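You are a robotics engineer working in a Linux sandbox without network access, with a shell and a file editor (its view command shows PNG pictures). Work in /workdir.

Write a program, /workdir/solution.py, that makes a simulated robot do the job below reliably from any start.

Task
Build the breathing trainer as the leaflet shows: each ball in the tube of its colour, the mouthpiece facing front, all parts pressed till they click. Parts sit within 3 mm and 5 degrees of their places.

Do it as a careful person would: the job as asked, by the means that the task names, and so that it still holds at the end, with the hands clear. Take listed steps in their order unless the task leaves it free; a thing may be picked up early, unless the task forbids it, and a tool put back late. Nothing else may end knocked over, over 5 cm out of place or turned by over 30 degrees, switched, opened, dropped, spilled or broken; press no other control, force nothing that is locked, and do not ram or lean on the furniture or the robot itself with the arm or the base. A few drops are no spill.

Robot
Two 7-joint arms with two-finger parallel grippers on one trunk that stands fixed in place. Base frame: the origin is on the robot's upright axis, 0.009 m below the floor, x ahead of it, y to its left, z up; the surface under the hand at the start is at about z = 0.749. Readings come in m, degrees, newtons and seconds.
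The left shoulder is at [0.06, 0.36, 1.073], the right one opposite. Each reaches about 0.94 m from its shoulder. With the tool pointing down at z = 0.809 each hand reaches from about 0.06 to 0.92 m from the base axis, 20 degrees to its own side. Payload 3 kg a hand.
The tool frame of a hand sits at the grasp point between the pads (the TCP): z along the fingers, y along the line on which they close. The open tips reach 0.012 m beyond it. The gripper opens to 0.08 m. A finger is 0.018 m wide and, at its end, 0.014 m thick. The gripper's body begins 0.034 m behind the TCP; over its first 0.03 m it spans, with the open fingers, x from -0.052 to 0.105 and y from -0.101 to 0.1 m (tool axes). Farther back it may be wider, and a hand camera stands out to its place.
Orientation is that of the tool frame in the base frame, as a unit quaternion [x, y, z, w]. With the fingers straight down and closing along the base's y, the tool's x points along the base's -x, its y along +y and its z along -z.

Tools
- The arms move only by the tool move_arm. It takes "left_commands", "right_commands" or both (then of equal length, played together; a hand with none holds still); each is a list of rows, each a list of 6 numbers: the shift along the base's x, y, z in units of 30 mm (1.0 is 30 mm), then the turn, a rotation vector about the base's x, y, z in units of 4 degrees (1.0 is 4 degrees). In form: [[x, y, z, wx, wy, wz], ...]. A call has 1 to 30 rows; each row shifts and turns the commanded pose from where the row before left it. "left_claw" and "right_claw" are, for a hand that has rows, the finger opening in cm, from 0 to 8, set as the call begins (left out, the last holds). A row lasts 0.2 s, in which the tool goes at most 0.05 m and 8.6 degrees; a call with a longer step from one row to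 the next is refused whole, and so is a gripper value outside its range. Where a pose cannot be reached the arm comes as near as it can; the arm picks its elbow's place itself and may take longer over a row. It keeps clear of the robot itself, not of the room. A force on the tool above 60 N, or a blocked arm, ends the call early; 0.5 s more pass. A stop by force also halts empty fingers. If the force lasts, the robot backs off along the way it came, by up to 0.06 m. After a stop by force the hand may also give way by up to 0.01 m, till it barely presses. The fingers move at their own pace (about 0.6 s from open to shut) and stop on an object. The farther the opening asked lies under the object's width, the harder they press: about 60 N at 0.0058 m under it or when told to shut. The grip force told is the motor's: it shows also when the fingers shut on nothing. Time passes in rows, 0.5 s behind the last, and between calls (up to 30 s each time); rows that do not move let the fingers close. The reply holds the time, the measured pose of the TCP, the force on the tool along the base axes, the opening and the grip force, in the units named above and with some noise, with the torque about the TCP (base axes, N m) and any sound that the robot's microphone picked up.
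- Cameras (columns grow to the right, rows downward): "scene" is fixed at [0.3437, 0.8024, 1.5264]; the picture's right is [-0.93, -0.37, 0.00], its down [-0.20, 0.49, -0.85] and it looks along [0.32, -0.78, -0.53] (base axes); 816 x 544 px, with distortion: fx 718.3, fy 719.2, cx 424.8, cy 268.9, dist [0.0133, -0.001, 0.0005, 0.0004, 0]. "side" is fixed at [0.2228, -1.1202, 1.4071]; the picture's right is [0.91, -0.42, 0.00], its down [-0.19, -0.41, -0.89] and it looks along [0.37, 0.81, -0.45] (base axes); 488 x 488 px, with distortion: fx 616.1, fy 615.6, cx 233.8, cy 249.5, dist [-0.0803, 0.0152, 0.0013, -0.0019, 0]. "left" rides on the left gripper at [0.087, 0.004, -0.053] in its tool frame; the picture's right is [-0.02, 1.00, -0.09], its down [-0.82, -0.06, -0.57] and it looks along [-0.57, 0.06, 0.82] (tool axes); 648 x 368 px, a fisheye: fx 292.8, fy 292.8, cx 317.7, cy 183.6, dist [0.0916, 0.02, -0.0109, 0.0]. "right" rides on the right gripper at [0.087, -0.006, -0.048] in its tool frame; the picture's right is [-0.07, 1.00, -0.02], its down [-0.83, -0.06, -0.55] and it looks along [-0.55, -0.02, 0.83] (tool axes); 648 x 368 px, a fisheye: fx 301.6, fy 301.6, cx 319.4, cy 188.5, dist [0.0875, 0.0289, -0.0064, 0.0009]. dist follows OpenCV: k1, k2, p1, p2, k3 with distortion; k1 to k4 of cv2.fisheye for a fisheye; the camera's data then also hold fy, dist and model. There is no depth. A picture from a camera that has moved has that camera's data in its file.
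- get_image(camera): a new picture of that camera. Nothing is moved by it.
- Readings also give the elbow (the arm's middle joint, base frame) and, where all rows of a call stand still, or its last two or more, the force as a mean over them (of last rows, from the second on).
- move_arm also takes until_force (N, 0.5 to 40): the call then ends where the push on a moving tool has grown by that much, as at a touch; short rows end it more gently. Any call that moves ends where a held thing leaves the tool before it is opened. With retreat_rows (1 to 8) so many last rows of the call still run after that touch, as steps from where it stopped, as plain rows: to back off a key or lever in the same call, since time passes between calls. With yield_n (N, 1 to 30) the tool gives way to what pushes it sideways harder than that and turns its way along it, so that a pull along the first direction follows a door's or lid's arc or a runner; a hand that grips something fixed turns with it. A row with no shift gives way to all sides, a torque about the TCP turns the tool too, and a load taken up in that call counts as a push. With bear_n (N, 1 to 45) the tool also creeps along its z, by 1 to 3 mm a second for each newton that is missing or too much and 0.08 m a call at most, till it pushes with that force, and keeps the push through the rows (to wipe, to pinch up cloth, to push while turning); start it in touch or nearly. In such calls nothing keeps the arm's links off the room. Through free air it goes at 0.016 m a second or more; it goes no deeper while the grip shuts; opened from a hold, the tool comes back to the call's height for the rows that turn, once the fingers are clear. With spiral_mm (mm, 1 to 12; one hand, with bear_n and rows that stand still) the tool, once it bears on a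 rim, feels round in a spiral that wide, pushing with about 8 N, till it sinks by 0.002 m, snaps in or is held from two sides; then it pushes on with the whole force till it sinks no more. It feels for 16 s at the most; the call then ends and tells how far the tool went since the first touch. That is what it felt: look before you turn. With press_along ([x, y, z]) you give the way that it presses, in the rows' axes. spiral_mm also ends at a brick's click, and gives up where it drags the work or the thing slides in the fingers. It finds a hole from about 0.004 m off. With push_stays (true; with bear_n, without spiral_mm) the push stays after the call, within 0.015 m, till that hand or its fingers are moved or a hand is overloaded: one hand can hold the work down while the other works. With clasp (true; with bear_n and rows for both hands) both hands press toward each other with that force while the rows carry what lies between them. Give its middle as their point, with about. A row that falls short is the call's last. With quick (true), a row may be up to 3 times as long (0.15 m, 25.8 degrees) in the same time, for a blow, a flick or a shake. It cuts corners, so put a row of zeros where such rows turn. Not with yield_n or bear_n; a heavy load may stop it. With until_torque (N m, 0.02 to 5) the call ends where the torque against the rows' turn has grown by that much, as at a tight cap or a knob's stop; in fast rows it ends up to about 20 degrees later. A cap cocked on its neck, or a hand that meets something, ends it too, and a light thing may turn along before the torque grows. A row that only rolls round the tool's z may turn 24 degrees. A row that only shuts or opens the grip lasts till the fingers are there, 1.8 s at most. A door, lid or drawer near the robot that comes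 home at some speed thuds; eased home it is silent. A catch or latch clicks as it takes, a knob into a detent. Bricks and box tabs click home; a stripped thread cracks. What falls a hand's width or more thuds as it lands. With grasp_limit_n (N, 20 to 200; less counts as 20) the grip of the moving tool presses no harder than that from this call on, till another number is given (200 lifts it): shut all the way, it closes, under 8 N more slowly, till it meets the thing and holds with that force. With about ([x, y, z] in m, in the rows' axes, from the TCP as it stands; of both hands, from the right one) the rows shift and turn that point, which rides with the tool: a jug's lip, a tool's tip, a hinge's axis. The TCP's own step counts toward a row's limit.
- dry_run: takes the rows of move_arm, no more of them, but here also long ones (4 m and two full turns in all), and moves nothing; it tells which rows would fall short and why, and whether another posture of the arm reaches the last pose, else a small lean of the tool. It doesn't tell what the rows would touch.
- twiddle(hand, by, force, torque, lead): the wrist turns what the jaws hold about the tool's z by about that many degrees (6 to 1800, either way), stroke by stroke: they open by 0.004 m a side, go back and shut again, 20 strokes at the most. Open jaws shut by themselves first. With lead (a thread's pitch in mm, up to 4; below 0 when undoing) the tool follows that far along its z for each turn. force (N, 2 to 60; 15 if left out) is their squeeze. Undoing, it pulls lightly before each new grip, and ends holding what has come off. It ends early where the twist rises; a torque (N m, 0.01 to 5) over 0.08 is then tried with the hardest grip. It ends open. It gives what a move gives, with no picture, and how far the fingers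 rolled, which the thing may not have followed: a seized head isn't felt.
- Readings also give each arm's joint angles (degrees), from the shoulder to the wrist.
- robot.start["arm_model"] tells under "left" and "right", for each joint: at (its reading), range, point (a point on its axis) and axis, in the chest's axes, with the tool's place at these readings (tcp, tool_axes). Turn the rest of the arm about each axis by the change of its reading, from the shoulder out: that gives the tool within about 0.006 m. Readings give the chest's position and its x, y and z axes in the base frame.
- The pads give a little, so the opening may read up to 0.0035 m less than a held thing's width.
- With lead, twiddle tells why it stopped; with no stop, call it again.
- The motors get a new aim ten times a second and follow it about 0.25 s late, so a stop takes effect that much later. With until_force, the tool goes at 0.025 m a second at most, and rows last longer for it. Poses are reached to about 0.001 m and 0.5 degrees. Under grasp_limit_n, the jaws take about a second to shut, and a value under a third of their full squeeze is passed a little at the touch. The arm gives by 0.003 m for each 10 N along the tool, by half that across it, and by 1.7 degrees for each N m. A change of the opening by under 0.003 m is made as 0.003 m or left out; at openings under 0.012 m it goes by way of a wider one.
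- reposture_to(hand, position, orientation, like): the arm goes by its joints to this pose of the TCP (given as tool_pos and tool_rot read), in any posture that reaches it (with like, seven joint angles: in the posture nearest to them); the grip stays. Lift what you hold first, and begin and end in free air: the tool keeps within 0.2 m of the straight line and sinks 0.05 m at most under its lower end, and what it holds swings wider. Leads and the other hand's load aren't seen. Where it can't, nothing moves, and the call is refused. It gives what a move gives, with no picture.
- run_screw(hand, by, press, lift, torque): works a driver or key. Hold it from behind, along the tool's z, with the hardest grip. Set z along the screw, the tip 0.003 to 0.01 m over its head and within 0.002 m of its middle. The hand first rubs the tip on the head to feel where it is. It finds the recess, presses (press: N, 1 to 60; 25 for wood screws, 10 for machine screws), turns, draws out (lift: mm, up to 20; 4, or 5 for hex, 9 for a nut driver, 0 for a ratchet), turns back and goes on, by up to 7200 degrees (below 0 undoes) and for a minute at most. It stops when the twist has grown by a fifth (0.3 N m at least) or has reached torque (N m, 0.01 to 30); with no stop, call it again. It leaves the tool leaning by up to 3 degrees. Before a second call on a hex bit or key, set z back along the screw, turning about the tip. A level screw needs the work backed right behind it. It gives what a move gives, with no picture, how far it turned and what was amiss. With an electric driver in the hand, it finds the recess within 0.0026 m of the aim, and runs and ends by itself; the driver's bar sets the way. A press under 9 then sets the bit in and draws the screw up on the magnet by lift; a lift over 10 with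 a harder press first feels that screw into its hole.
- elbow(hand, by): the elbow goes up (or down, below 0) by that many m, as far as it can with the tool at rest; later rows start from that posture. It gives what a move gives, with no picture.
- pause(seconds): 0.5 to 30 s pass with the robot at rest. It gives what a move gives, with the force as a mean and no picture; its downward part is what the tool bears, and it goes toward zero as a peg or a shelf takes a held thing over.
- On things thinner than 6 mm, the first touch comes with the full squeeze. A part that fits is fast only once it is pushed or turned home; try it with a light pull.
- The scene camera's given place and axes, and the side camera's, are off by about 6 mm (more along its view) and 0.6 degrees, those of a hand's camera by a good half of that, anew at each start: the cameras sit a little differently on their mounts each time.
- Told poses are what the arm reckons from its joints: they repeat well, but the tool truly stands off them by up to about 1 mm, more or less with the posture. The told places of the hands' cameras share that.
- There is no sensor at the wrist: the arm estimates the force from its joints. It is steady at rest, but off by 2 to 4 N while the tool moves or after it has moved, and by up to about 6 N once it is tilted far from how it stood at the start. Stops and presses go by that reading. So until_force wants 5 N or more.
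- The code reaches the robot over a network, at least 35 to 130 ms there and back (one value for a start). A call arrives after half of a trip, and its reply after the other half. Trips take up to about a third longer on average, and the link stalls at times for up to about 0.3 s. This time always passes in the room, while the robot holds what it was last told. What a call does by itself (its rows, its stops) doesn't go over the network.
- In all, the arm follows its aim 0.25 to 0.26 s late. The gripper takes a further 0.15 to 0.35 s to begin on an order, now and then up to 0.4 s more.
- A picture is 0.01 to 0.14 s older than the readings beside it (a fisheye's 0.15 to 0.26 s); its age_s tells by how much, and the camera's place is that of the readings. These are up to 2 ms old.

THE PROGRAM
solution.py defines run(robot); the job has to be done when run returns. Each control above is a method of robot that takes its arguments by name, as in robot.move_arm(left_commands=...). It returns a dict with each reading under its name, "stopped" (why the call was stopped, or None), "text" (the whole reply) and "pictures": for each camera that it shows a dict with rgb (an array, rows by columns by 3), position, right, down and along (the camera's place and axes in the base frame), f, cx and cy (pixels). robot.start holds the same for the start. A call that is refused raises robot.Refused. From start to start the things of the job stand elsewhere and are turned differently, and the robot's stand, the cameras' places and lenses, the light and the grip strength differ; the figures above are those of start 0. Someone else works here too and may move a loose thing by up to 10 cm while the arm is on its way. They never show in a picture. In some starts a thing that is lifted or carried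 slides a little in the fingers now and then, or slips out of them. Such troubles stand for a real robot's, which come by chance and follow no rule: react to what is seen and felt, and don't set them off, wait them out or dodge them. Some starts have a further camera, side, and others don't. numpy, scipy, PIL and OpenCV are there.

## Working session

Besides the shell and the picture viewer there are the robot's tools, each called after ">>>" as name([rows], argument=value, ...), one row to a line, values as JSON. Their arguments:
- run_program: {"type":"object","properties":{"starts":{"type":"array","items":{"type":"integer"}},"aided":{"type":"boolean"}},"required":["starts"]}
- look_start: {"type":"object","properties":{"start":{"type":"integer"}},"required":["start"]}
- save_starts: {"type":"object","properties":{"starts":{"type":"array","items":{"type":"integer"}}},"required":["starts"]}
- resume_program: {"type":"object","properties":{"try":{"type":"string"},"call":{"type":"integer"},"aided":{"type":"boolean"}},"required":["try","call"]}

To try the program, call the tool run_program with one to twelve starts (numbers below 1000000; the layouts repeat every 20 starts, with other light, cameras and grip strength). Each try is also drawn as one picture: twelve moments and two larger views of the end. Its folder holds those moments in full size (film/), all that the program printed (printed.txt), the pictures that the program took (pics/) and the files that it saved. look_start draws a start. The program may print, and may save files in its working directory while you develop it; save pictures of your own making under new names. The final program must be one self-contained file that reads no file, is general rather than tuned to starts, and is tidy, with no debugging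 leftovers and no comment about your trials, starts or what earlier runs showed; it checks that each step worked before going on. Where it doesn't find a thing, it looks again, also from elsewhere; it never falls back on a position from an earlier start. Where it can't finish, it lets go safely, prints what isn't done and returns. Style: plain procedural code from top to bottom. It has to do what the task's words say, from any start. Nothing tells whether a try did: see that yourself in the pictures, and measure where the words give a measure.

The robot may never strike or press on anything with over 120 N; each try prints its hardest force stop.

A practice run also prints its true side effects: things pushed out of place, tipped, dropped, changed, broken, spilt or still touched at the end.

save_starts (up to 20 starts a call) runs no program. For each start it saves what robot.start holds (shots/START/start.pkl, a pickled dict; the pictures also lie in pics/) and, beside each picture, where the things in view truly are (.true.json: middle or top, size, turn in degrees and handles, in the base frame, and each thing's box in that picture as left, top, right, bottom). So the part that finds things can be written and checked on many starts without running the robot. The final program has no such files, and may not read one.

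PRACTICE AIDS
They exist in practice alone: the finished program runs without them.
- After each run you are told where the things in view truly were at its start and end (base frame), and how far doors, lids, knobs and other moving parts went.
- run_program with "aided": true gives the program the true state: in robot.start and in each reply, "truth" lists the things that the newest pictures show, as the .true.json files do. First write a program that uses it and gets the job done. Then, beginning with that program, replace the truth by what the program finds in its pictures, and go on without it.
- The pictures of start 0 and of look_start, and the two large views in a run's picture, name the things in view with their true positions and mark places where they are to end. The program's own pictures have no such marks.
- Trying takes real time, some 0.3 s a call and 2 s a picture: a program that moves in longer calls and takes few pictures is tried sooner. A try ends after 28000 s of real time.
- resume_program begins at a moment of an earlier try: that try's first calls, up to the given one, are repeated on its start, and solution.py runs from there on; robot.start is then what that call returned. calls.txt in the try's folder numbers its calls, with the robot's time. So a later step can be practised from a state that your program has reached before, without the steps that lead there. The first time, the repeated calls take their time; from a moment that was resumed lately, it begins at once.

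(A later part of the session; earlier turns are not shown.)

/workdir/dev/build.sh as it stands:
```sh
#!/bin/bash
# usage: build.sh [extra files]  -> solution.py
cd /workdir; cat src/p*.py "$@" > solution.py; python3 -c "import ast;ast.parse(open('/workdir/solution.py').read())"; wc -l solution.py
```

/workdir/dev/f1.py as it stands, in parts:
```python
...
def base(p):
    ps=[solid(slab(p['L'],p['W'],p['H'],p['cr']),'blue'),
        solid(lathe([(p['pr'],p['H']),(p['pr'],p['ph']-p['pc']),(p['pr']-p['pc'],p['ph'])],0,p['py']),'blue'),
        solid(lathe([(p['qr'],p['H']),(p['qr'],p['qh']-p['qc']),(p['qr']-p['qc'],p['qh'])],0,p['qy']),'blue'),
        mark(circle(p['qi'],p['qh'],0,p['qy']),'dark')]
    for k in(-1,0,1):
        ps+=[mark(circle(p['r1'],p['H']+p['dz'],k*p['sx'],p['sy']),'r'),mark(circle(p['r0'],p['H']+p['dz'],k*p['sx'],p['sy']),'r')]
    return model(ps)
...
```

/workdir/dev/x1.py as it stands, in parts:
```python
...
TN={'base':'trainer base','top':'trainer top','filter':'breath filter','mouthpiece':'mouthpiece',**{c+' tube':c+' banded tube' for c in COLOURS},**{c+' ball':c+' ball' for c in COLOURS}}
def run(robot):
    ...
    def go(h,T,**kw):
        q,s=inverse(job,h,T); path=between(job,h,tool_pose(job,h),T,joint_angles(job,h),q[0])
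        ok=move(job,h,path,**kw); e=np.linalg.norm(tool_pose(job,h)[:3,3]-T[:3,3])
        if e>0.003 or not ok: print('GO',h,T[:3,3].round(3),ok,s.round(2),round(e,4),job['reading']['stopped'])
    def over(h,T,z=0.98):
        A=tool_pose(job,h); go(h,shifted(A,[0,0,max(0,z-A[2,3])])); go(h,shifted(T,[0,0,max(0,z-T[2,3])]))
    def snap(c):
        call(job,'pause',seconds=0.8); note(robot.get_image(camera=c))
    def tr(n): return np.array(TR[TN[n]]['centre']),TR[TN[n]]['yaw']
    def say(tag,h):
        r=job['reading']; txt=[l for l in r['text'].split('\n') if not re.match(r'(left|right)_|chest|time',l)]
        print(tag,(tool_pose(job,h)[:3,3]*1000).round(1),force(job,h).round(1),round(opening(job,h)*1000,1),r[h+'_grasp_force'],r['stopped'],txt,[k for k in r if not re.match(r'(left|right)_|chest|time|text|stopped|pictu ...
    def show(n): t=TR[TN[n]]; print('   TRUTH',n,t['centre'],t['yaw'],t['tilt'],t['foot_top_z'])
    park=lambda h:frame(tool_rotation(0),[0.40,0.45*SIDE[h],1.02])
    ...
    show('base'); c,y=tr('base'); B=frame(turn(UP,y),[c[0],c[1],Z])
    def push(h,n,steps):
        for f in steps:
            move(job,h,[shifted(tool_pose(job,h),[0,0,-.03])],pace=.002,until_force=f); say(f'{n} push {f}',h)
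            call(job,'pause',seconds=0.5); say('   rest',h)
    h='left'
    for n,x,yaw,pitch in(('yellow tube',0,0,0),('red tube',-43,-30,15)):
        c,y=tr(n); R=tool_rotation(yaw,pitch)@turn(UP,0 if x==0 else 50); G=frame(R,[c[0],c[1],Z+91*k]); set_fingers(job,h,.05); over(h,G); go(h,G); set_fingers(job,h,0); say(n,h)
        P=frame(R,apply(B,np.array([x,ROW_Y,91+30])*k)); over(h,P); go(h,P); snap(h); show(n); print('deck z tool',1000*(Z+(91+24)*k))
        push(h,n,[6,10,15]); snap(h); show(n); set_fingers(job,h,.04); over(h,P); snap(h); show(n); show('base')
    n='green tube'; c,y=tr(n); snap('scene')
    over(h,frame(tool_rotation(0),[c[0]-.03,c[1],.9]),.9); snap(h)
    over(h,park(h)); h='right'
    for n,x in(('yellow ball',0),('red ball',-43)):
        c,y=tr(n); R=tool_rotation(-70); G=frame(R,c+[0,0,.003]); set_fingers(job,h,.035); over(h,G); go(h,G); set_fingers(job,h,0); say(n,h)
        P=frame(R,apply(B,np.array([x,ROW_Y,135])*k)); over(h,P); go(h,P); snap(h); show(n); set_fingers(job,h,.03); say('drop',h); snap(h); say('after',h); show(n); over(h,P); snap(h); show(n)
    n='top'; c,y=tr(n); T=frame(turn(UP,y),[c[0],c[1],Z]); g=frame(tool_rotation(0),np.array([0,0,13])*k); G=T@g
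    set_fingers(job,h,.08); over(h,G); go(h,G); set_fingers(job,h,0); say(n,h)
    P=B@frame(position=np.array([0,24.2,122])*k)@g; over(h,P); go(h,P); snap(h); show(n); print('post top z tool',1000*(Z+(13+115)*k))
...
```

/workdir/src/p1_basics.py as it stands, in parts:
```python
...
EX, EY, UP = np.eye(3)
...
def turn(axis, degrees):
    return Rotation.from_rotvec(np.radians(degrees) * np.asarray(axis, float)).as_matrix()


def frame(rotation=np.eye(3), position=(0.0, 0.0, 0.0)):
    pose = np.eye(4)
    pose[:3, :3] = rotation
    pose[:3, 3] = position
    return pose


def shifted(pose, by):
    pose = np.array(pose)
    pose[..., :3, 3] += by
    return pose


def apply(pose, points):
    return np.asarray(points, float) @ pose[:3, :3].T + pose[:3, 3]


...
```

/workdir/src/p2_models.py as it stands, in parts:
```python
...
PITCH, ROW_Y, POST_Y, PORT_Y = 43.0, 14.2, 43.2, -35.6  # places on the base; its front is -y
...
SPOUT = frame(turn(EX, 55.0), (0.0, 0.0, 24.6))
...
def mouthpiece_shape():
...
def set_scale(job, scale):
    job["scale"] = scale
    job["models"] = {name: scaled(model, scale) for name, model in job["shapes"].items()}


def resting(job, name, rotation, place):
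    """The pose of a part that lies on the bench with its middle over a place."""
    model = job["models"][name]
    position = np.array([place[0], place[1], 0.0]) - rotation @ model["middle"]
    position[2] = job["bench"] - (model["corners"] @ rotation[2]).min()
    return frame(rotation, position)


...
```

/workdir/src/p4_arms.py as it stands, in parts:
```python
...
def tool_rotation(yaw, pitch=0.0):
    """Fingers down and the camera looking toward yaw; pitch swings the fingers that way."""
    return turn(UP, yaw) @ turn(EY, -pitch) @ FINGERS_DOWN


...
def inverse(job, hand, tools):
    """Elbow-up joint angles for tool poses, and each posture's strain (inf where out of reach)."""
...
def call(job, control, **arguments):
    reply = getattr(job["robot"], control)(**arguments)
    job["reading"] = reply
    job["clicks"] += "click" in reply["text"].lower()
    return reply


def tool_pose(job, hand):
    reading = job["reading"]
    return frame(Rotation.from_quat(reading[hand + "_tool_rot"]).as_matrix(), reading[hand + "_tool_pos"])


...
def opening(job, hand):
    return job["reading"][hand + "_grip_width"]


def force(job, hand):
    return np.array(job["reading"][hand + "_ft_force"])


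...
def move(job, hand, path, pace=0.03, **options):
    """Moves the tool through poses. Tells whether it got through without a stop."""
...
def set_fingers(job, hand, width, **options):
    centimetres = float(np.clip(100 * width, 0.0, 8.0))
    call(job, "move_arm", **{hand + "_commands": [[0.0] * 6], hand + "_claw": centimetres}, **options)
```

```bash
cd /workdir && sed -e 's/: the force on the tool changed by as much as was asked; the commanded pose now lies on the row.s line, as far along as the tool got//g' -e 's/"\(left\|right\) joints allow[^"]*"//g' runs/007_start17/printed.txt | cut -c1-330
```

```text
0.0010285714285714284 0.733
post [ 753.7 -152.3  830.3] [-0.5 -0.3  1.9] 12.3 65.9 None [] []
   TRUTH base [0.629, -0.09, 0.792] -90.0 0 [0.733, 0.851]
yellow tube [764.4 100.  826.3] [0.1 1.1 0. ] 29.1 66.1 None [] []
   TRUTH yellow tube [0.643, -0.091, 0.818] -107.0 0 [0.764, 0.873]
deck z tool 851.2857142857142
yellow tube push 6 [643.7 -91.4 837.8] [-0.4  1.3  1.7] 29.1 65.6 stopped in row 14 (left hand) [, "stopped in row 14 (left hand)"] []
   rest [643.3 -90.2 837.8] [-0.3  0.8  0.8] 29.1 66.8 None [] []
yellow tube push 10 [643.6 -91.4 837.8] [-0.4  0.4  0.4] 29.1 66.4 stopped in row 5 (left hand) [, "stopped in row 5 (left hand)"] []
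   rest [643.3 -90.1 837.8] [0.1 0.3 0.5] 29.1 65.6 None [] []
yellow tube push 15 [643.8 -90.8 837.7] [-0.1  1.3  0.5] 29.1 66.5 stopped in row 7 (left hand) [, "stopped in row 7 (left hand)"] []
   rest [642.7 -90.7 837.8] [0.4 1.1 0.1] 29.1 65.4 None [] []
   TRUTH yellow tube [0.642, -0.091, 0.799] -107.0 0 [0.744, 0.853]
   TRUTH yellow tube [0.642, -0.091, 0.799] -108.0 0 [0.745, 0.853]
   TRUTH base [0.627, -0.091, 0.792] -89.0 0 [0.733, 0.851]
red tube [804.6  26.1 826.6] [0.6 1.6 0.4] 30.3 66.2 None [] []
   TRUTH red tube [0.648, -0.045, 0.819] -135.0 8 [0.763, 0.876]
deck z tool 851.2857142857142
red tube push 6 [644.  -45.8 849.9] [0.5 1.8 2.3] 30.0 65.8 stopped in row 7 (left hand) [, "stopped in row 7 (left hand)"] []
   rest [643.9 -45.8 849.9] [0.7 1.7 1.3] 30.0 65.7 None [] []
red tube push 10 [644.2 -46.  849.8] [1.5 1.6 1.4] 30.0 65.8 stopped in row 5 (left hand) [, "stopped in row 5 (left hand)"] []
   rest [644.2 -45.9 849.8] [1.3 1.7 0.9] 30.0 65.9 None [] []
red tube push 15 [643.9 -45.9 849.6] [1.2 2.2 0.9] 29.7 65.8 stopped in row 7 (left hand) [, "stopped in row 7 (left hand)"] []
   rest [643.9 -45.9 849.6] [1.1 2.3 1. ] 29.7 65.6 None [] []
   TRUTH red tube [0.649, -0.044, 0.812] -134.0 9 [0.755, 0.869]
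   TRUTH red tube [0.581, -0.042, 0.772] -75.0 91 [0.751, 0.794]
   TRUTH base [0.629, -0.091, 0.792] -90.0 0 [0.733, 0.851]
yellow ball [ 693.9 -313.6  757. ] [-2.3 -0.5  5.5] 19.5 65.8 None [] []
   TRUTH yellow ball [0.644, -0.091, 0.868] -129.0 1 [0.857, 0.879]
drop [643.6 -89.5 871.8] [ 0.1 -0.4  1.5] 30.6 0.1 None [, 'heard: thud'] [, 'heard']
after [643.6 -89.5 871.8] [ 0.  -0.4  1.4] 30.6 0.0 None [] []
   TRUTH yellow ball [0.643, -0.091, 0.754] -129.0 1 [0.743, 0.765]
   TRUTH yellow ball [0.643, -0.091, 0.754] -129.0 1 [0.743, 0.765]
red ball [ 765.8 -374.8  757. ] [-1.6  0.8  4.5] 19.5 65.2 None [] []
   TRUTH red ball [0.643, -0.046, 0.868] 16.0 2 [0.857, 0.88]
drop [642.8 -45.3 872.1] [-1.4  0.7  1.9] 30.3 0.1 None [] []
after [642.8 -45.3 872.1] [-1.3  0.5  1.8] 30.3 0.0 None [] []
   TRUTH red ball [0.64, -0.048, 0.754] -53.0 153 [0.738, 0.77]
   TRUTH red ball [0.64, -0.048, 0.754] -53.0 153 [0.738, 0.77]
top [ 508.6 -385.8  746.1] [-0.6 -0.2  1.6] 58.8 65.6 None [] []
   TRUTH top [0.655, -0.091, 0.867] -91.0 0 [0.858, 0.877]
post top z tool 864.6571428571428
top push 6 [654.8 -90.4 857.5] [-0.8  0.5  2.2] 58.8 65.6 stopped in row 9 (right hand) [, "stopped in row 9 (right hand)"] []
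   rest [654.9 -90.5 857.5] [-0.7  0.5  2. ] 58.8 65.7 None [] []
top push 10 [655.  -89.4 857.6] [-0.7  0.2  2.3] 58.8 65.6 stopped in row 5 (right hand) [, "stopped in row 5 (right hand)"] []
   rest [654.  -89.9 857.5] [-0.2  0.2  1.9] 58.8 66.2 None [] []
top push 15 [654.6 -89.8 857.6] [-0.4  0.4  2.3] 58.8 65.7 stopped in row 6 (right hand) [, "stopped in row 6 (right hand)"] []
   rest [654.6 -89.8 857.6] [-0.6  0.6  2.2] 58.8 66.0 None [] []
top push 15 [655.1 -89.5 857.6] [-0.2 -0.3  2.9] 58.8 65.6 stopped in row 6 (right hand) [, "stopped in row 6 (right hand)"] []
   rest [654.2 -90.  857.6] [0.3 0.2 2.1] 58.8 66.0 None [] []
   TRUTH top [0.654, -0.091, 0.854] -91.0 0 [0.844, 0.863]
   TRUTH top [0.654, -0.091, 0.854] -91.0 0 [0.845, 0.863]
filter [ 617.5 -399.2  760. ] [-0.7  0.   1.3] 48.3 65.9 None [] []
```

View /workdir/runs/007_start17/film.png

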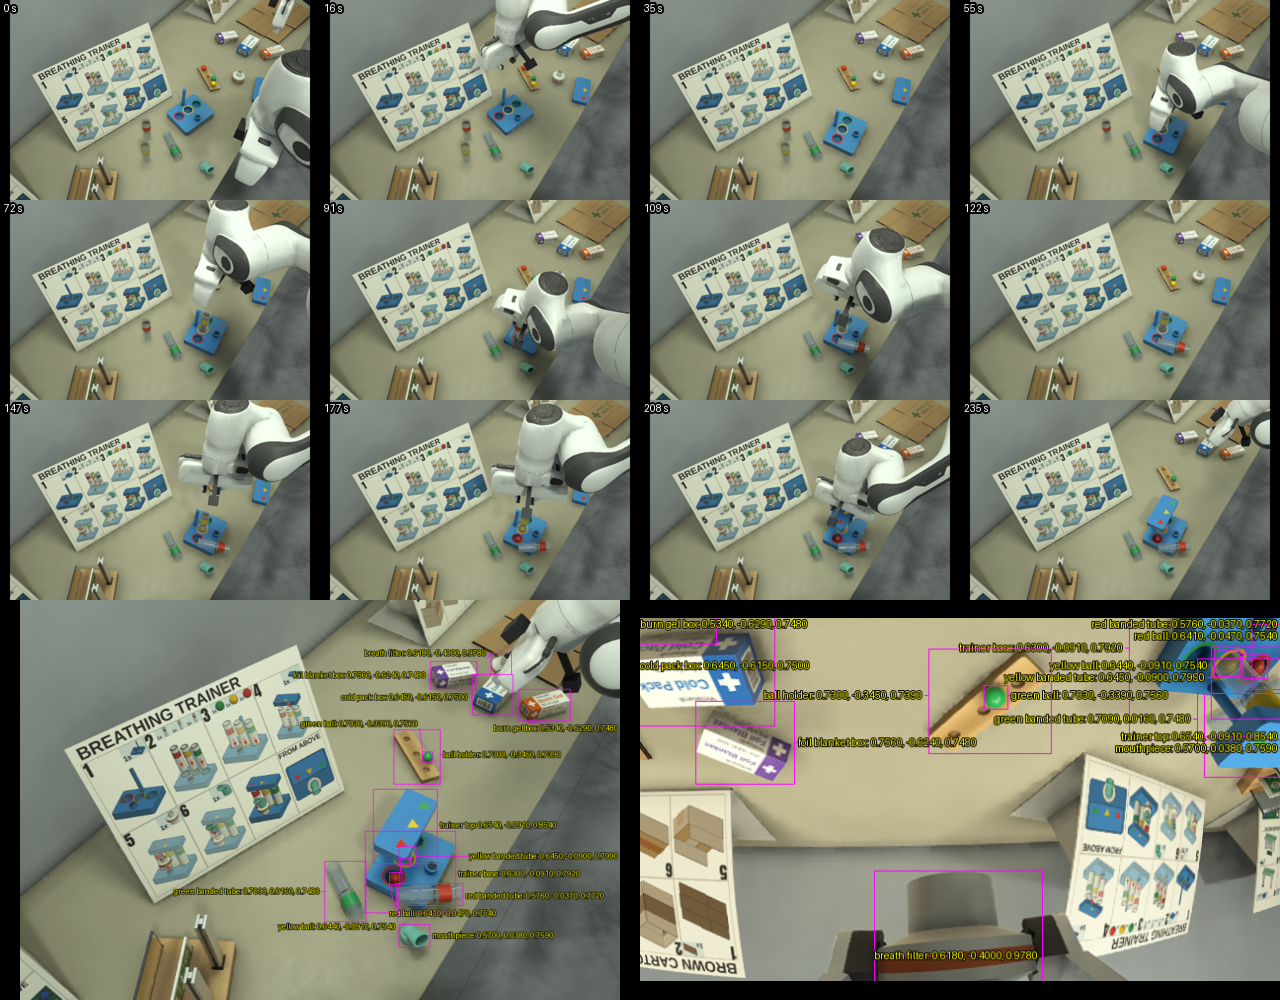

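```bash
cd /workdir && python3 - <<'E'
s=open('dev/x1.py').read()
a=s.index("    def say(tag,h):"); b=s.index("    def show(n)")
s=s[:a]+'''    def say(tag,h):
        r=job['reading']
        print(tag,(tool_pose(job,h)[:3,3]*1000).round(1),force(job,h).round(1),round(opening(job,h)*1000,1),(r['stopped'] or '')[:17],r.get('heard'))
'''+s[b:]
a=s.index("    def push(")
s=s[:a]+'''    def push(h,n,steps):
        for f in steps:
            move(job,h,[shifted(tool_pose(job,h),[0,0,-.04])],pace=.002,until_force=f); say(f'{n} push {f}',h)
            if job['reading'].get('heard'): break
    F=[6,15,20,25,30,35,40]
    h='left'
    for n,x,yaw,pitch in(('yellow tube',0,0,0),('red tube',-43,-50,15)):
        c,y=tr(n); R=tool_rotation(yaw,pitch); G=frame(R,[c[0],c[1],Z+91*k]); set_fingers(job,h,.05); over(h,G); go(h,G); set_fingers(job,h,0); say(n,h)
        P=frame(R,apply(B,np.array([x,ROW_Y,91+30])*k)); over(h,P); go(h,P); snap(h); show(n); print('deck z tool',1000*(Z+(91+24)*k))
        push(h,n,F); snap(h); show(n); set_fingers(job,h,.036); over(h,P); snap(h); show(n); show('base')
    n='green tube'; c,y=tr(n); ax=turn(UP,y+180)@EX; best=(9e9,)
    for p in range(20,70,5):
      for yy in range(0,360,10):
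        if abs(np.sin(np.radians(yy)))<.7: continue
        G=frame(tool_rotation(y,p),c+ax*.04); P=frame(tool_rotation(yy,p-90),apply(B,np.array([43,ROW_Y,52.5+30])*k)+[0,0,.04])
        cost=inverse(job,h,np.array([G,P]))[1].sum()+abs(p-45)/100
        if cost<best[0]: best=(cost,p,yy,G,P)
    print(best[:3])
    if len(best)>1:
        G,P=best[3:]; set_fingers(job,h,.05); over(h,G); go(h,G); set_fingers(job,h,0); say(n,h);over(h,P); go(h,P); snap(h); show(n)
        push(h,n,F); snap(h); show(n); set_fingers(job,h,.036); over(h,P); snap(h); show(n); show('base')
    over(h,park(h)); h='right'
    for n,x in(('yellow ball',0),('red ball',-43),('green ball',43)):
        c,y=tr(n); R=tool_rotation(-100); G=frame(R,c+[0,0,.004]); set_fingers(job,h,.035); over(h,G); go(h,G); set_fingers(job,h,0,grasp_limit_n=20); say(n,h)
        P=frame(R,apply(B,np.array([x,ROW_Y,131])*k)); over(h,P); go(h,P); snap(h); show(n); set_fingers(job,h,.03,grasp_limit_n=200); say('drop',h); over(h,P); snap(h); show(n)
    c,y=tr('base'); B=frame(turn(UP,y),[c[0],c[1],Z])
    n='top'; c,y=tr(n); T=frame(turn(UP,y),[c[0],c[1],Z]); g=frame(tool_rotation(0),np.array([0,0,13])*k); G=T@g
    set_fingers(job,h,.08); over(h,G); go(h,G); set_fingers(job,h,0); say(n,h)
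    P=B@frame(position=np.array([0,24.2,122])*k)@g; over(h,P); go(h,P); snap(h); show(n); print('post top z tool',1000*(Z+(13+115)*k))
    push(h,n,F); snap(h); show(n); set_fingers(job,h,.08); over(h,P); snap(h); show(n)
    n='filter'; c,y=tr(n); R=tool_rotation(0,30); G=frame(R,[c[0],c[1],Z+26*k]); set_fingers(job,h,.07); over(h,G); go(h,G); set_fingers(job,h,0); say(n,h)
    P=frame(R,apply(B,np.array([0,PORT_Y,26+42])*k)); over(h,shifted(P,[-.1,0,0])); go(h,shifted(P,[-.1,0,.02])); snap(h)
    show(n)
E
open('dev/x1.py','w').write(s)
'''.replace("E\nopen('dev/x1.py','w').write(s)\n","")
open('dev/x1.py','w').write(s)
E
tail -5 dev/x1.py
```

```text
  File "<stdin>", line 8
    s=s[:a]+'''    def push(h,n,steps):
            ^
SyntaxError: unterminated triple-quoted string literal (detected at line 40)
bash: syntax error near unexpected token `'dev/x1.py','w''
bash: `open('dev/x1.py','w').write(s)'
```

```bash
cd /workdir && python3 - <<'E'
s=open('dev/x1.py').read()
a=s.index("    def say(tag,h):"); b=s.index("    def show(n)")
s=s[:a]+'''    def say(tag,h):
        r=job['reading']
        print(tag,(tool_pose(job,h)[:3,3]*1000).round(1),force(job,h).round(1),round(opening(job,h)*1000,1),(r['stopped'] or '')[:17],r.get('heard'))
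'''+s[b:]
a=s.index("    def push(")
s=s[:a]+'''    def push(h,n,steps):
        for f in steps:
            move(job,h,[shifted(tool_pose(job,h),[0,0,-.04])],pace=.002,until_force=f); say(f'{n} push {f}',h)
            if job['reading'].get('heard'): break
    F=[6,15,20,25,30,35,40]
    h='left'
    for n,x,yaw,pitch in(('yellow tube',0,0,0),('red tube',-43,-50,15)):
        c,y=tr(n); R=tool_rotation(yaw,pitch); G=frame(R,[c[0],c[1],Z+91*k]); set_fingers(job,h,.05); over(h,G); go(h,G); set_fingers(job,h,0); say(n,h)
        P=frame(R,apply(B,np.array([x,ROW_Y,91+30])*k)); over(h,P); go(h,P); snap(h); show(n); print('deck z tool',1000*(Z+(91+24)*k))
        push(h,n,F); snap(h); show(n); set_fingers(job,h,.036); over(h,P); snap(h); show(n); show('base')
    n='green tube'; c,y=tr(n); ax=turn(UP,y+180)@EX; best=(9e9,)
    for p in range(20,70,5):
      for yy in range(0,360,10):
        if abs(np.sin(np.radians(yy)))<.7: continue
        G=frame(tool_rotation(y,p),c+ax*.04); P=frame(tool_rotation(yy,p-90),apply(B,np.array([43,ROW_Y,52.5+30])*k)+[0,0,.04])
        cost=inverse(job,h,np.array([G,P]))[1].sum()+abs(p-45)/100
        if cost<best[0]: best=(cost,p,yy,G,P)
    print(best[:3])
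    if len(best)>1:
        G,P=best[3:]; set_fingers(job,h,.05); over(h,G); go(h,G); set_fingers(job,h,0); say(n,h);over(h,P); go(h,P); snap(h); show(n)
        push(h,n,F); snap(h); show(n); set_fingers(job,h,.036); over(h,P); snap(h); show(n); show('base')
    over(h,park(h)); h='right'
    for n,x in(('yellow ball',0),('red ball',-43),('green ball',43)):
        c,y=tr(n); R=tool_rotation(-100); G=frame(R,c+[0,0,.004]); set_fingers(job,h,.035); over(h,G); go(h,G); set_fingers(job,h,0,grasp_limit_n=20); say(n,h)
        P=frame(R,apply(B,np.array([x,ROW_Y,131])*k)); over(h,P); go(h,P); snap(h); show(n); set_fingers(job,h,.03,grasp_limit_n=200); say('drop',h); over(h,P); snap(h); show(n)
    c,y=tr('base'); B=frame(turn(UP,y),[c[0],c[1],Z])
    n='top'; c,y=tr(n); T=frame(turn(UP,y),[c[0],c[1],Z]); g=frame(tool_rotation(90),np.array([0,0,13])*k); G=T@g
    set_fingers(job,h,.08); over(h,G); go(h,G); set_fingers(job,h,0); say(n,h)
    P=B@frame(position=np.array([0,24.2,122])*k)@g; over(h,P); go(h,P); snap(h); show(n); print('post top z tool',1000*(Z+(13+115)*k))
    push(h,n,F); snap(h); show(n); set_fingers(job,h,.08); over(h,P); snap(h); show(n)
    n='filter'; c,y=tr(n); R=tool_rotation(0,32); G=frame(R,[c[0],c[1],Z+26*k]); set_fingers(job,h,.07); over(h,G); go(h,G); set_fingers(job,h,0); say(n,h)
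    P=frame(R,apply(B,np.array([0,PORT_Y,26+42])*k)); over(h,shifted(P,[-.05,0,0])); go(h,shifted(P,[-.05,0,.02])); snap(h); go(h,P); snap(h); show(n)
    push(h,n,F); snap(h); show(n); set_fingers(job,h,.07); go(h,shifted(P,[-.05,0,.02])); snap(h); show(n); over(h,park(h))
    h='left'; n='mouthpiece'; c,y=tr(n); job['shapes']={n:mouthpiece_shape()}; set_scale(job,k*1000); job['bench']=Z; M=resting(job,n,turn(UP,y),c)
    g=frame(tool_rotation(90,32),apply(SPOUT,[0,0,20])*k); G=M@g; set_fingers(job,h,.05); over(h,G); go(h,G); set_fingers(job,h,0); say(n,h)
    zf=TR[TN['filter']]['foot_top_z'][1]
    P=B@frame(position=[0,PORT_Y*k,zf-Z+.004])@g; over(h,shifted(P,[-.05,0,0])); go(h,shifted(P,[-.05,0,.02])); snap(h); go(h,P); snap(h); show(n)
    push(h,n,F); snap(h); show(n); set_fingers(job,h,.05); go(h,shifted(P,[-.05,0,.02])); snap(h); show(n); over(h,park(h)); snap('scene')
'''
s=s.replace("g=frame(tool_rotation(90),np.array([0,0,13])*k)","g=frame(tool_rotation(0),np.array([0,0,13])*k)")
open('dev/x1.py','w').write(s)
E
dev/build.sh dev/x1.py
```

```text
870 solution.py
```

>>> run_program(starts=[17], aided=true)

```text
start 17: the program ran to its end; ended at 426 s after 220 calls; force stops 1, the hardest at 60 N; side effects: none; picture: runs/008_start17/film.png
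truly, at the start (base frame, m): trainer base middle [0.713, -0.136, 0.792], turned -112.0 degrees; red ball middle [0.764, -0.377, 0.753], turned 13.0 degrees; yellow ball middle [0.694, -0.314, 0.753], turned -132.0 degrees; green ball middle [0.703, -0.339, 0.756], turned -9.0 degrees; red banded tube middle [0.805, 0.026, 0.787], turned -136.0 degrees; yellow banded tube middle [0.764, 0.1, 0.787], turned -108.0 degrees; green banded tube middle [0.709, 0.016, 0.748], turned -37.0 degrees; trainer top middle [0.509, -0.386, 0.742], turned -80.0 degrees; breath filter middle [0.617, -0.4, 0.758], turned -173.0 degrees; mouthpiece middle [0.57, 0.038, 0.759], turned -121.0 degrees; white dust cap middle [0.589, 0.261, 0.742], turned -64.0 degrees; ball holder middle [0.729, -0.346, 0.739], turned -42.0 degrees; burn gel box middle [0.534, -0.629, 0.748], turned -130.0 degrees; cold pack box middle [0.645, -0.615, 0.75], turned -100.0 degrees; blue dust cap middle [0.663, 0.247, 0.742], turned -46.0 degrees; foil blanket box middle [0.756, -0.624, 0.748], turned -137.0 degrees
truly, at the end (base frame, m): trainer base middle [0.685, -0.119, 0.792], turned -90.0 degrees; red ball middle [0.596, 0.059, 0.744], turned 13.0 degrees; yellow ball middle [0.676, -0.084, 0.768], turned -177.0 degrees; green ball middle [0.688, -0.147, 0.768], turned 19.0 degrees; red banded tube middle [0.682, -0.057, 0.812], turned -141.0 degrees; yellow banded tube middle [0.699, -0.119, 0.797], turned -107.0 degrees; green banded tube middle [0.689, -0.147, 0.812], turned 65.0 degrees; trainer top middle [0.775, -0.085, 0.742], turned -92.0 degrees; breath filter middle [0.661, -0.121, 0.789], turned -166.0 degrees; mouthpiece middle [0.607, -0.111, 0.757], turned 101.0 degrees; burn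 gel box middle [0.534, -0.629, 0.748], turned -130.0 degrees; white eye cup middle [0.658, 0.423, 0.755], turned -138.0 degrees; white dust cap middle [0.589, 0.261, 0.742], turned -64.0 degrees; top sign middle [0.631, 0.611, 0.756], turned -111.0 degrees; cold pack box middle [0.645, -0.615, 0.75], turned -100.0 degrees; blue eye cup middle [0.688, 0.349, 0.755], turned -72.0 degrees
ed its limit at 60 N (the readings are from after the stop); the commanded pose is now the measured one
   TRUTH top [0.681, -0.11, 0.875] -90.0 0 [0.865, 0.884]
post top z tool 864.6571428571428
top push 6 [ 681.3 -109.1  878.8] [-0.9  1.8  0.1] 58.8 stopped in row 4  None
top push 15 [ 680.9 -109.2  878.8] [-0.5  0.5  0.6] 58.8 stopped in row 6  None
top push 20 [ 681.1 -108.8  878.7] [-0.1 -0.5  0.5] 58.8 stopped in row 8  None
top push 25 [ 681.5 -109.3  878.7] [0.4 0.4 2.3] 58.8 stopped in row 9  None
top push 30 [ 683.3 -109.3  878.4] [-0.9  0.7  1.2] 58.8 stopped in row 11 None
top push 35 [ 686.9 -108.5  878. ] [-1.1  0.7  2.8] 58.8 stopped in row 12 None
top push 40 [ 693.1 -108.8  877.3] [-0.1  1.7  2.1] 58.8 stopped in row 15 None
   TRUTH top [0.693, -0.109, 0.874] -90.0 3 [0.862, 0.885]
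   TRUTH top [0.764, -0.086, 0.742] -105.0 180 [0.733, 0.751]
filter [ 616.7 -399.7  759.6] [-0.8 -0.2  1.5] 48.3  None
   TRUTH filter [0.619, -0.11, 0.801] -173.0 0 [0.776, 0.826]
filter push 6 [ 618.9 -109.9  798.9] [-1.6  0.3  1.5] 48.0 stopped in row 5  None
filter push 15 [ 618.7 -109.2  799. ] [-1.4  0.6  2.7] 48.0 stopped in row 5  None
filter push 20 [ 618.9 -110.   798.8] [-2.2  0.3  0.8] 48.0 stopped in row 6  None
filter push 25 [ 619.5 -110.7  798.9] [-0.9 -0.8  1. ] 48.0 stopped in row 7  None
filter push 30 [ 618.8 -110.   798.6] [-1.4  0.6  0.9] 48.0 stopped in row 8  None
filter push 35 [ 618.6 -109.7  798.6] [-1.9  0.2  1.1] 48.0 stopped in row 9  None
filter push 40 [ 619.3 -110.3  798.5] [-2.3  1.1  0.3] 48.0 stopped in row 10 None
   TRUTH filter [0.62, -0.11, 0.797] -173.0 1 [0.771, 0.822]
   TRUTH filter [0.62, -0.11, 0.796] -173.0 3 [0.77, 0.822]
mouthpiece [562.9  41.3 769.8] [ 1.   2.1 -0.1] 28.2  None
   TRUTH mouthpiece [0.61, -0.11, 0.853] -90.0 0 [0.826, 0.879]
mouthpiece push 6 [ 602.4 -111.1  850. ] [1.2 1.4 1.4] 28.2 stopped in row 10 None
mouthpiece push 15 [ 602.6 -111.3  849.6] [1.3 1.6 2.3] 28.2 stopped in row 7  None
mouthpiece push 20 [ 603.  -111.2  847.9] [0.4 1.  0.8] 28.2 stopped in row 9  None
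mouthpiece push 25 [ 602.9 -113.6  838.9] [1.5 0.9 1.9] 27.9 stopped in row 14 None
mouthpiece push 30 [ 604.9 -117.   838.3] [0.4 2.2 3.5] 27.9 stopped in row 12 None
mouthpiece push 35 [ 604.9 -117.   797.9] [0.8 1.4 0.3] 3.0  None
mouthpiece push 40 [ 605.5 -116.3  758.2] [1.2 0.9 1.2] 3.0  None
   TRUTH mouthpiece [0.61, -0.11, 0.853] -90.0 0 [0.826, 0.879]
   TRUTH mouthpiece [0.607, -0.111, 0.757] 101.0 170 [0.726, 0.788]
```

```bash
cd /workdir && cut -c1-200 runs/008_start17/printed.txt | head -62
```

```text
0.0010285714285714284 0.733
post [ 753.7 -152.3  830.3] [-0.5 -0.5  1.8] 12.3  None
   TRUTH base [0.63, -0.091, 0.792] -90.0 0 [0.733, 0.851]
yellow tube [764.2 100.6 826.3] [0.1 0.8 0.1] 29.1  None
   TRUTH yellow tube [0.644, -0.091, 0.819] -107.0 0 [0.764, 0.873]
deck z tool 851.2857142857142
yellow tube push 6 [644.7 -90.6 838.2] [-0.7  0.6  0.9] 29.1 stopped in row 12 None
yellow tube push 15 [646.2 -91.4 838.1] [-0.6  1.2  1.3] 29.1 stopped in row 7  None
yellow tube push 20 [646.3 -91.8 838.1] [-0.6  0.6  1. ] 29.1 stopped in row 8  None
yellow tube push 25 [647.  -92.7 837.9] [-0.7  1.7  2. ] 29.1 stopped in row 10 None
yellow tube push 30 [649.9 -95.3 837.9] [-0.9  1.5  2.2] 29.1 stopped in row 12 None
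yellow tube push 35 [653.5 -96.7 836.5] [0.3 1.1 0.8] 29.1 stopped in row 13 snap
   TRUTH yellow tube [0.653, -0.097, 0.798] -106.0 0 [0.744, 0.852]
   TRUTH yellow tube [0.653, -0.097, 0.797] -106.0 0 [0.743, 0.851]
   TRUTH base [0.639, -0.098, 0.792] -89.0 0 [0.733, 0.851]
red tube [805.7  26.7 826.8] [ 0.5  1.7 -0.1] 29.7  None
   TRUTH red tube [0.643, -0.047, 0.818] -136.0 1 [0.764, 0.872]
deck z tool 851.2857142857142
red tube push 6 [643.8 -48.  851.4] [0.8 2.5 0.4] 29.7 stopped in row 7  None
red tube push 15 [644.  -48.  851.4] [0.4 0.9 0.5] 29.7 stopped in row 7  None
red tube push 20 [645.1 -48.3 851.6] [1.5 1.4 1.3] 29.7 stopped in row 8  None
red tube push 25 [644.6 -48.7 851.5] [0.8 1.1 2.4] 29.7 stopped in row 10 None
red tube push 30 [645.1 -48.5 851.4] [0.5 1.7 2.1] 29.7 stopped in row 11 None
red tube push 35 [646.7 -50.3 851.1] [0.  1.9 3.5] 29.7 stopped in row 13 None
red tube push 40 [651.6 -52.6 850.9] [-0.2  2.6  5.5] 29.7 stopped in row 16 None
   TRUTH red tube [0.651, -0.052, 0.812] -135.0 0 [0.758, 0.866]
   TRUTH red tube [0.651, -0.052, 0.812] -135.0 0 [0.758, 0.866]
   TRUTH base [0.652, -0.105, 0.792] -89.0 0 [0.733, 0.851]
(np.float64(0.16750707104610005), 30, 60)
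green tube [678.1  42.  748.2] [0.2 1.7 1.4] 28.8  None
   TRUTH green tube [0.645, -0.135, 0.816] 60.0 1 [0.762, 0.871]
green tube push 6 [ 644.8 -134.9  853.2] [1.8 2.3 0.6] 28.8 stopped in row 5  None
green tube push 15 [ 646.2 -135.1  853.2] [1.4 2.3 0.2] 28.8 stopped in row 6  None
green tube push 20 [ 645.9 -134.7  853.2] [1.6 0.9 0.1] 28.8 stopped in row 7  None
green tube push 25 [ 646.2 -134.7  853.1] [1.3 1.2 0.2] 28.8 stopped in row 9  None
green tube push 30 [ 646.3 -135.1  853.1] [1.4 1.7 0.3] 28.8 stopped in row 10 None
green tube push 35 [ 646.2 -135.6  853.1] [1.4 1.4 2.5] 28.8 stopped in row 12 None
green tube push 40 [ 648.9 -136.7  853.2] [1.6 1.6 2.6] 28.8 stopped in row 13 None
   TRUTH green tube [0.649, -0.137, 0.812] 60.0 0 [0.758, 0.866]
   TRUTH green tube [0.649, -0.137, 0.812] 60.0 0 [0.758, 0.866]
   TRUTH base [0.655, -0.11, 0.792] -90.0 0 [0.733, 0.851]
yellow ball [ 694.3 -313.2  757.4] [-0.7  0.7  1.4] 20.4  None
   TRUTH yellow ball [0.644, -0.091, 0.865] -132.0 0 [0.854, 0.876]
drop [644.1 -90.5 869.2] [-0.9 -0.2  0.7] 30.3  thud
   TRUTH yellow ball [0.645, -0.093, 0.768] -132.0 0 [0.758, 0.779]
red ball [ 763.8 -377.4  756.9] [-1.4  1.   3.9] 20.4  None
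GO right [ 0.645 -0.047  0.868] True [1.] 0.0124 None
   TRUTH red ball [0.647, -0.044, 0.877] 12.0 2 [0.865, 0.888]
drop [646.5 -44.1 879.7] [-0.6 -1.9  1.1] 30.3  thud
GO right [ 0.646 -0.044  0.98 ] True [1.] 0.0121 None
   TRUTH red ball [0.596, 0.059, 0.744] 13.0 56 [0.726, 0.761]
green ball [ 704.1 -339.   759.4] [-0.1  0.6  0. ] 20.4  None
GO right [ 0.645 -0.135  0.868] True [1.] 0.01 None
   TRUTH green ball [0.648, -0.135, 0.874] -9.0 7 [0.861, 0.887]
drop [ 647.6 -133.9  877.3] [-0.9 -0.3  1.1] 30.3  thud
GO right [ 0.648 -0.134  0.98 ] True [1.] 0.0102 None
   TRUTH green ball [0.651, -0.135, 0.768] -23.0 34 [0.752, 0.785]
top [ 509.1 -385.6  746.7] [-1.1  0.2  2.4] 58.8  None
GO right [ 0.681 -0.11   0.872] False [0.77] 0.0071 stopped in row 6 (right hand): the force on the tool passed its limit at 60 N (the readings are from after the stop); the commanded pose is now the 
   TRUTH top [0.681, -0.11, 0.875] -90.0 0 [0.865, 0.884]
post top z tool 864.6571428571428
top push 6 [ 681.3 -109.1  878.8] [-0.9  1.8  0.1] 58.8 stopped in row 4  None
```

View /workdir/runs/008_start17/film.png

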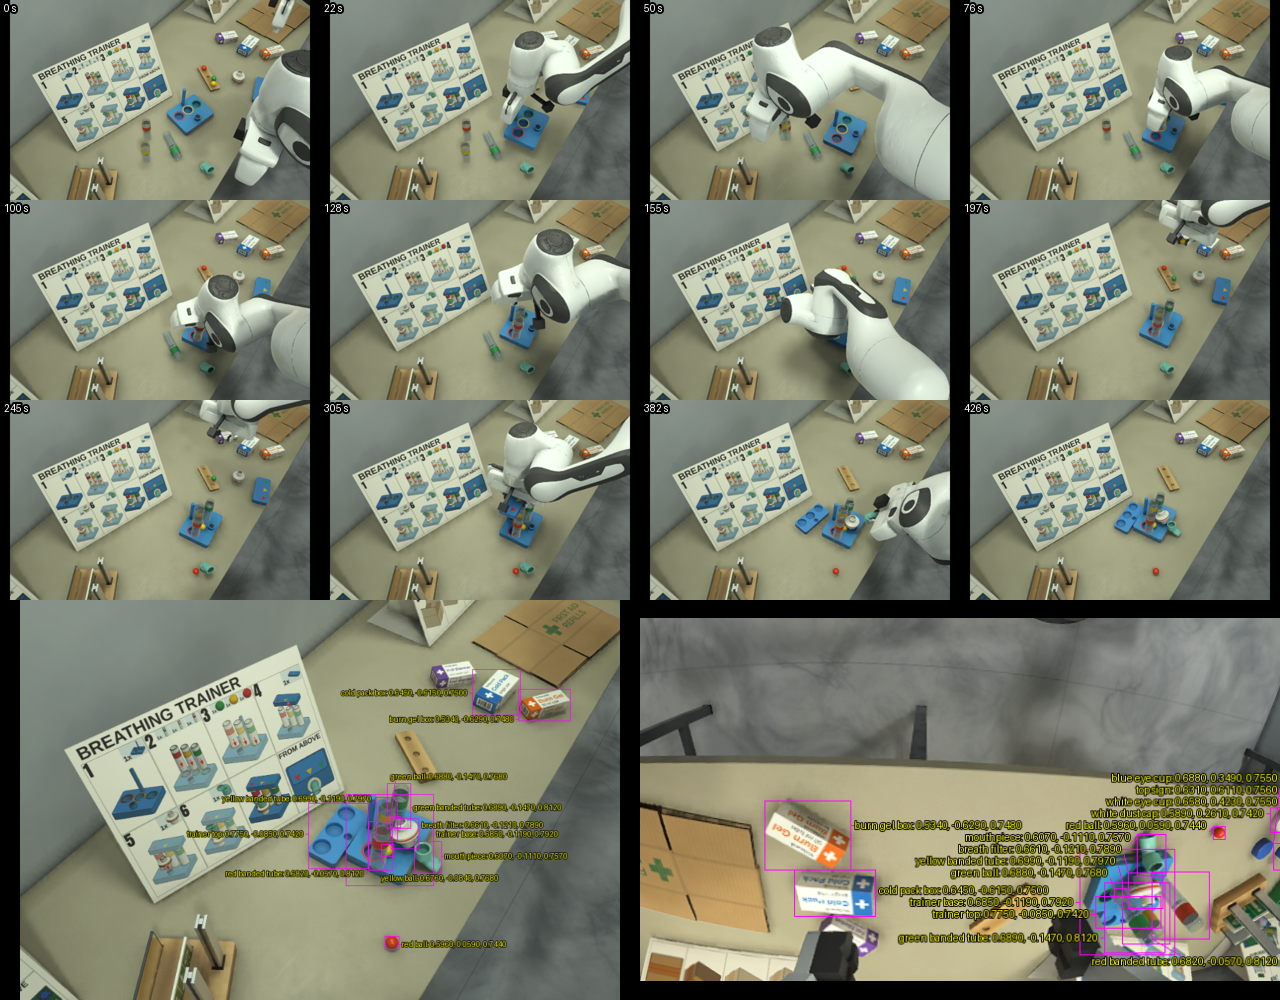

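```bash
cd /workdir
python3 - <<'E'
s=open('dev/x1.py').read()
a=s.index("    def push(");b=s.index("    h='left'\n    for n,x,yaw")
s=s[:a]+'''    def base():
        c,y=tr('base'); return frame(turn(UP,y),[c[0],c[1],Z])
    def extra(): print('     ',[l for l in job['reading']['text'].split('\\n') if not re.match(r'(left|right)[_ ]|chest|time',l)])
    def push(h,n,mode):
        move(job,h,[shifted(tool_pose(job,h),[0,0,-.04])],pace=.002,until_force=6); say(f'{n} touch',h)
        if mode=='bear':
            call(job,'move_arm',**{h+'_commands':[[0]*6]*10},bear_n=45,press_along=[0,0,-1]); say('bear',h); extra(); call(job,'pause',seconds=.5); say('rest',h)
        elif mode=='spiral':
            call(job,'move_arm',**{h+'_commands':[[0]*6]*3},bear_n=45,spiral_mm=5,press_along=[0,0,-1]); say('spiral',h); extra(); call(job,'pause',seconds=.5); say('rest',h)
        else:
            d=0
            for i in range(14):
                call(job,'move_arm',**{h+'_commands':[[0,0,-.05,0,0,0]]}); d+=1; say(f'  step {d*1.5}',h)
                if job['reading'].get('heard') or force(job,h)[2]>48: break
            call(job,'move_arm',**{h+'_commands':[[0,0,.05,0,0,0]]*max(1,d-1)}); say('back',h)
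    F='step'
'''+s[b:]
s=s.replace("for n,x,yaw,pitch in(('yellow tube',0,0,0),('red tube',-43,-50,15)):\n        c,y=tr(n);","for n,x,yaw,pitch,F in(('yellow tube',0,0,0,'bear'),('red tube',-40,-50,15,'spiral')):\n        B=base(); c,y=tr(n);")
s=s.replace("    n='green tube';","    B=base(); F='step'; n='green tube';").replace("over(h,park(h)); h='right'","over(h,park(h)); B=base(); h='right'").replace("    n='filter';","    B=base(); n='filter';").replace("h='left'; n='mouthpiece';","B=base(); h='left'; n='mouthpiece';")
s=s.replace("tool_rotation(90,32),apply(SPOUT,[0,0,20])*k); G=M@g;","tool_rotation(90,32),apply(SPOUT,[0,0,20])*k); G=M@g; print(job['models'][n]['middle'],TR[n]);")
s=s.replace("    P=B@frame(position=[0,PORT_Y*k,zf-Z+.004])@g;","    P=B@frame(position=[0,PORT_Y*k,zf-Z+.004])@g; P[:2,3]+=(tr('filter')[0]-apply(B,[0,PORT_Y*k,0]))[:2];")
open('dev/x1.py','w').write(s)
E
dev/build.sh dev/x1.py
```

```text
881 solution.py
```

>>> run_program(starts=[17], aided=true)

```text
start 17: the program ran to its end; ended at 370 s after 223 calls; force stops 0; side effects: none; picture: runs/009_start17/film.png
truly, at the start (base frame, m): trainer base middle [0.713, -0.136, 0.792], turned -112.0 degrees; red ball middle [0.764, -0.377, 0.753], turned 13.0 degrees; yellow ball middle [0.694, -0.314, 0.753], turned -132.0 degrees; green ball middle [0.703, -0.339, 0.756], turned -9.0 degrees; red banded tube middle [0.805, 0.026, 0.787], turned -136.0 degrees; yellow banded tube middle [0.764, 0.1, 0.787], turned -108.0 degrees; green banded tube middle [0.709, 0.016, 0.748], turned -37.0 degrees; trainer top middle [0.509, -0.386, 0.742], turned -80.0 degrees; breath filter middle [0.617, -0.4, 0.758], turned -173.0 degrees; mouthpiece middle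 [0.57, 0.038, 0.759], turned -121.0 degrees; white dust cap middle [0.589, 0.261, 0.742], turned -64.0 degrees; ball holder middle [0.729, -0.346, 0.739], turned -42.0 degrees; burn gel box middle [0.534, -0.629, 0.748], turned -130.0 degrees; cold pack box middle [0.645, -0.615, 0.75], turned -100.0 degrees; blue dust cap middle [0.663, 0.247, 0.742], turned -46.0 degrees; foil blanket box middle [0.756, -0.624, 0.748], turned -137.0 degrees
truly, at the end (base frame, m): trainer base middle [0.633, -0.093, 0.792], turned -89.0 degrees; red ball middle [0.647, -0.048, 0.754], turned 10.0 degrees; yellow ball middle [0.648, -0.093, 0.754], turned -167.0 degrees; green ball middle [0.648, -0.138, 0.754], turned 6.0 degrees; red banded tube middle [0.647, -0.049, 0.797], turned -136.0 degrees; yellow banded tube middle [0.647, -0.093, 0.797], turned -106.0 degrees; green banded tube middle [0.785, -0.02, 0.748], turned -124.0 degrees; trainer top middle [0.658, -0.093, 0.853], turned -90.0 degrees; breath filter middle [0.596, -0.093, 0.782], turned -170.0 degrees; mouthpiece middle [0.586, -0.093, 0.82], turned -91.0 degrees; burn gel box middle [0.534, -0.629, 0.748], turned -130.0 degrees; white eye cup middle [0.658, 0.423, 0.755], turned -138.0 degrees; white dust cap middle [0.589, 0.261, 0.742], turned -64.0 degrees; top sign middle [0.631, 0.611, 0.756], turned -111.0 degrees; cold pack box middle [0.645, -0.615, 0.75], turned -100.0 degrees; blue eye cup middle [0.688, 0.349, 0.755], turned -72.0 degrees
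 [ 702.6 -340.4  759.2] [-1.3  0.5  0.1] 20.4  None
   TRUTH green ball [0.65, -0.142, 0.864] -9.0 3 [0.853, 0.876]
drop [ 649.6 -142.7  867. ] [-1.3 -0.6  1.7] 30.3  thud
   TRUTH green ball [0.65, -0.142, 0.754] -9.0 3 [0.743, 0.766]
top [ 509.8 -386.4  745.8] [-0.6 -0.9  0. ] 59.7  None
   TRUTH top [0.662, -0.098, 0.869] -92.0 0 [0.86, 0.879]
post top z tool 864.6571428571428
top touch [662.4 -98.1 856.3] [-1.3  1.4  1.2] 59.7 stopped in row 11 None
  step 1.5 [662.4 -98.  856.2] [-1.6  1.2  2.9] 59.7  None
  step 3.0 [662.7 -97.9 856.1] [-0.7  1.9  6.5] 59.7  None
  step 4.5 [662.2 -98.3 855.1] [-2.5  1.2  8.1] 59.7  snap
back [662.4 -98.2 855.1] [-2.4  1.1  4.3] 59.7  None
   TRUTH top [0.663, -0.098, 0.853] -92.0 0 [0.843, 0.862]
   TRUTH top [0.663, -0.098, 0.853] -92.0 0 [0.843, 0.862]
filter [ 616.9 -400.8  759.2] [-0.9  0.2  1.8] 48.6  None
   TRUTH filter [0.602, -0.096, 0.802] -173.0 0 [0.777, 0.827]
filter touch [601.4 -95.3 795.5] [-1.  -0.4  1. ] 48.6 stopped in row 7  None
  step 1.5 [601.2 -95.5 793.8] [-0.4 -0.2  1.2] 48.6  None
  step 3.0 [601.3 -95.6 792.8] [-0.5 -0.2  1.8] 48.6  None
  step 4.5 [601.5 -95.5 791.4] [-0.1  0.2  1.7] 48.6  None
  step 6.0 [601.4 -95.6 789.7] [0.7 0.2 2.4] 48.6  None
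  step 7.5 [601.3 -95.4 788. ] [0.4 0.2 2.1] 48.6  None
  step 9.0 [601.4 -95.3 786.5] [ 0.  -0.8  1.8] 48.6  None
  step 10.5 [601.6 -95.5 785. ] [-0.3 -0.4  1.4] 48.6  None
  step 12.0 [601.7 -95.4 784.7] [-0.5 -0.7  3. ] 48.6  None
  step 13.5 [601.3 -95.6 783.6] [-0.6 -0.9  4.7] 48.6  snap
back [601.4 -94.8 794. ] [-2.1  0.7 -1.4] 48.6  None
   TRUTH filter [0.602, -0.095, 0.793] -173.0 0 [0.768, 0.817]
   TRUTH filter [0.597, -0.094, 0.782] -170.0 0 [0.758, 0.807]
[ 0.         -0.00916493  0.02643002] {'name': 'mouthpiece', 'centre': [0.57, 0.038, 0.759], 'size': [0.03, 0.048, 0.053], 'yaw': -121.0, 'tilt': 0, 'foot_top_z': [0.733, 0.786]}
mouthpiece [563.5  42.  770.2] [1.5 0.8 0.3] 28.2  None
   TRUTH mouthpiece [0.587, -0.093, 0.837] -91.0 0 [0.811, 0.864]
mouthpiece touch [579.6 -93.9 834.5] [0.7 2.6 1.8] 28.2 stopped in row 10 None
  step 1.5 [580.3 -93.8 834.3] [0.5 1.9 3.9] 28.2  None
  step 3.0 [580.3 -93.7 834. ] [0.3 2.5 6.6] 28.2  None
  step 4.5 [580.3 -93.6 833.7] [1.1 0.9 7.7] 28.2  None
  step 6.0 [580.6 -94.  830.3] [1.5 0.4 4.6] 28.2  snap
back [580.2 -93.1 832.8] [ 1.   0.8 -1.6] 28.2  None
   TRUTH mouthpiece [0.588, -0.093, 0.822] -91.0 0 [0.796, 0.849]
   TRUTH mouthpiece [0.586, -0.093, 0.82] -91.0 2 [0.792, 0.847]
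```

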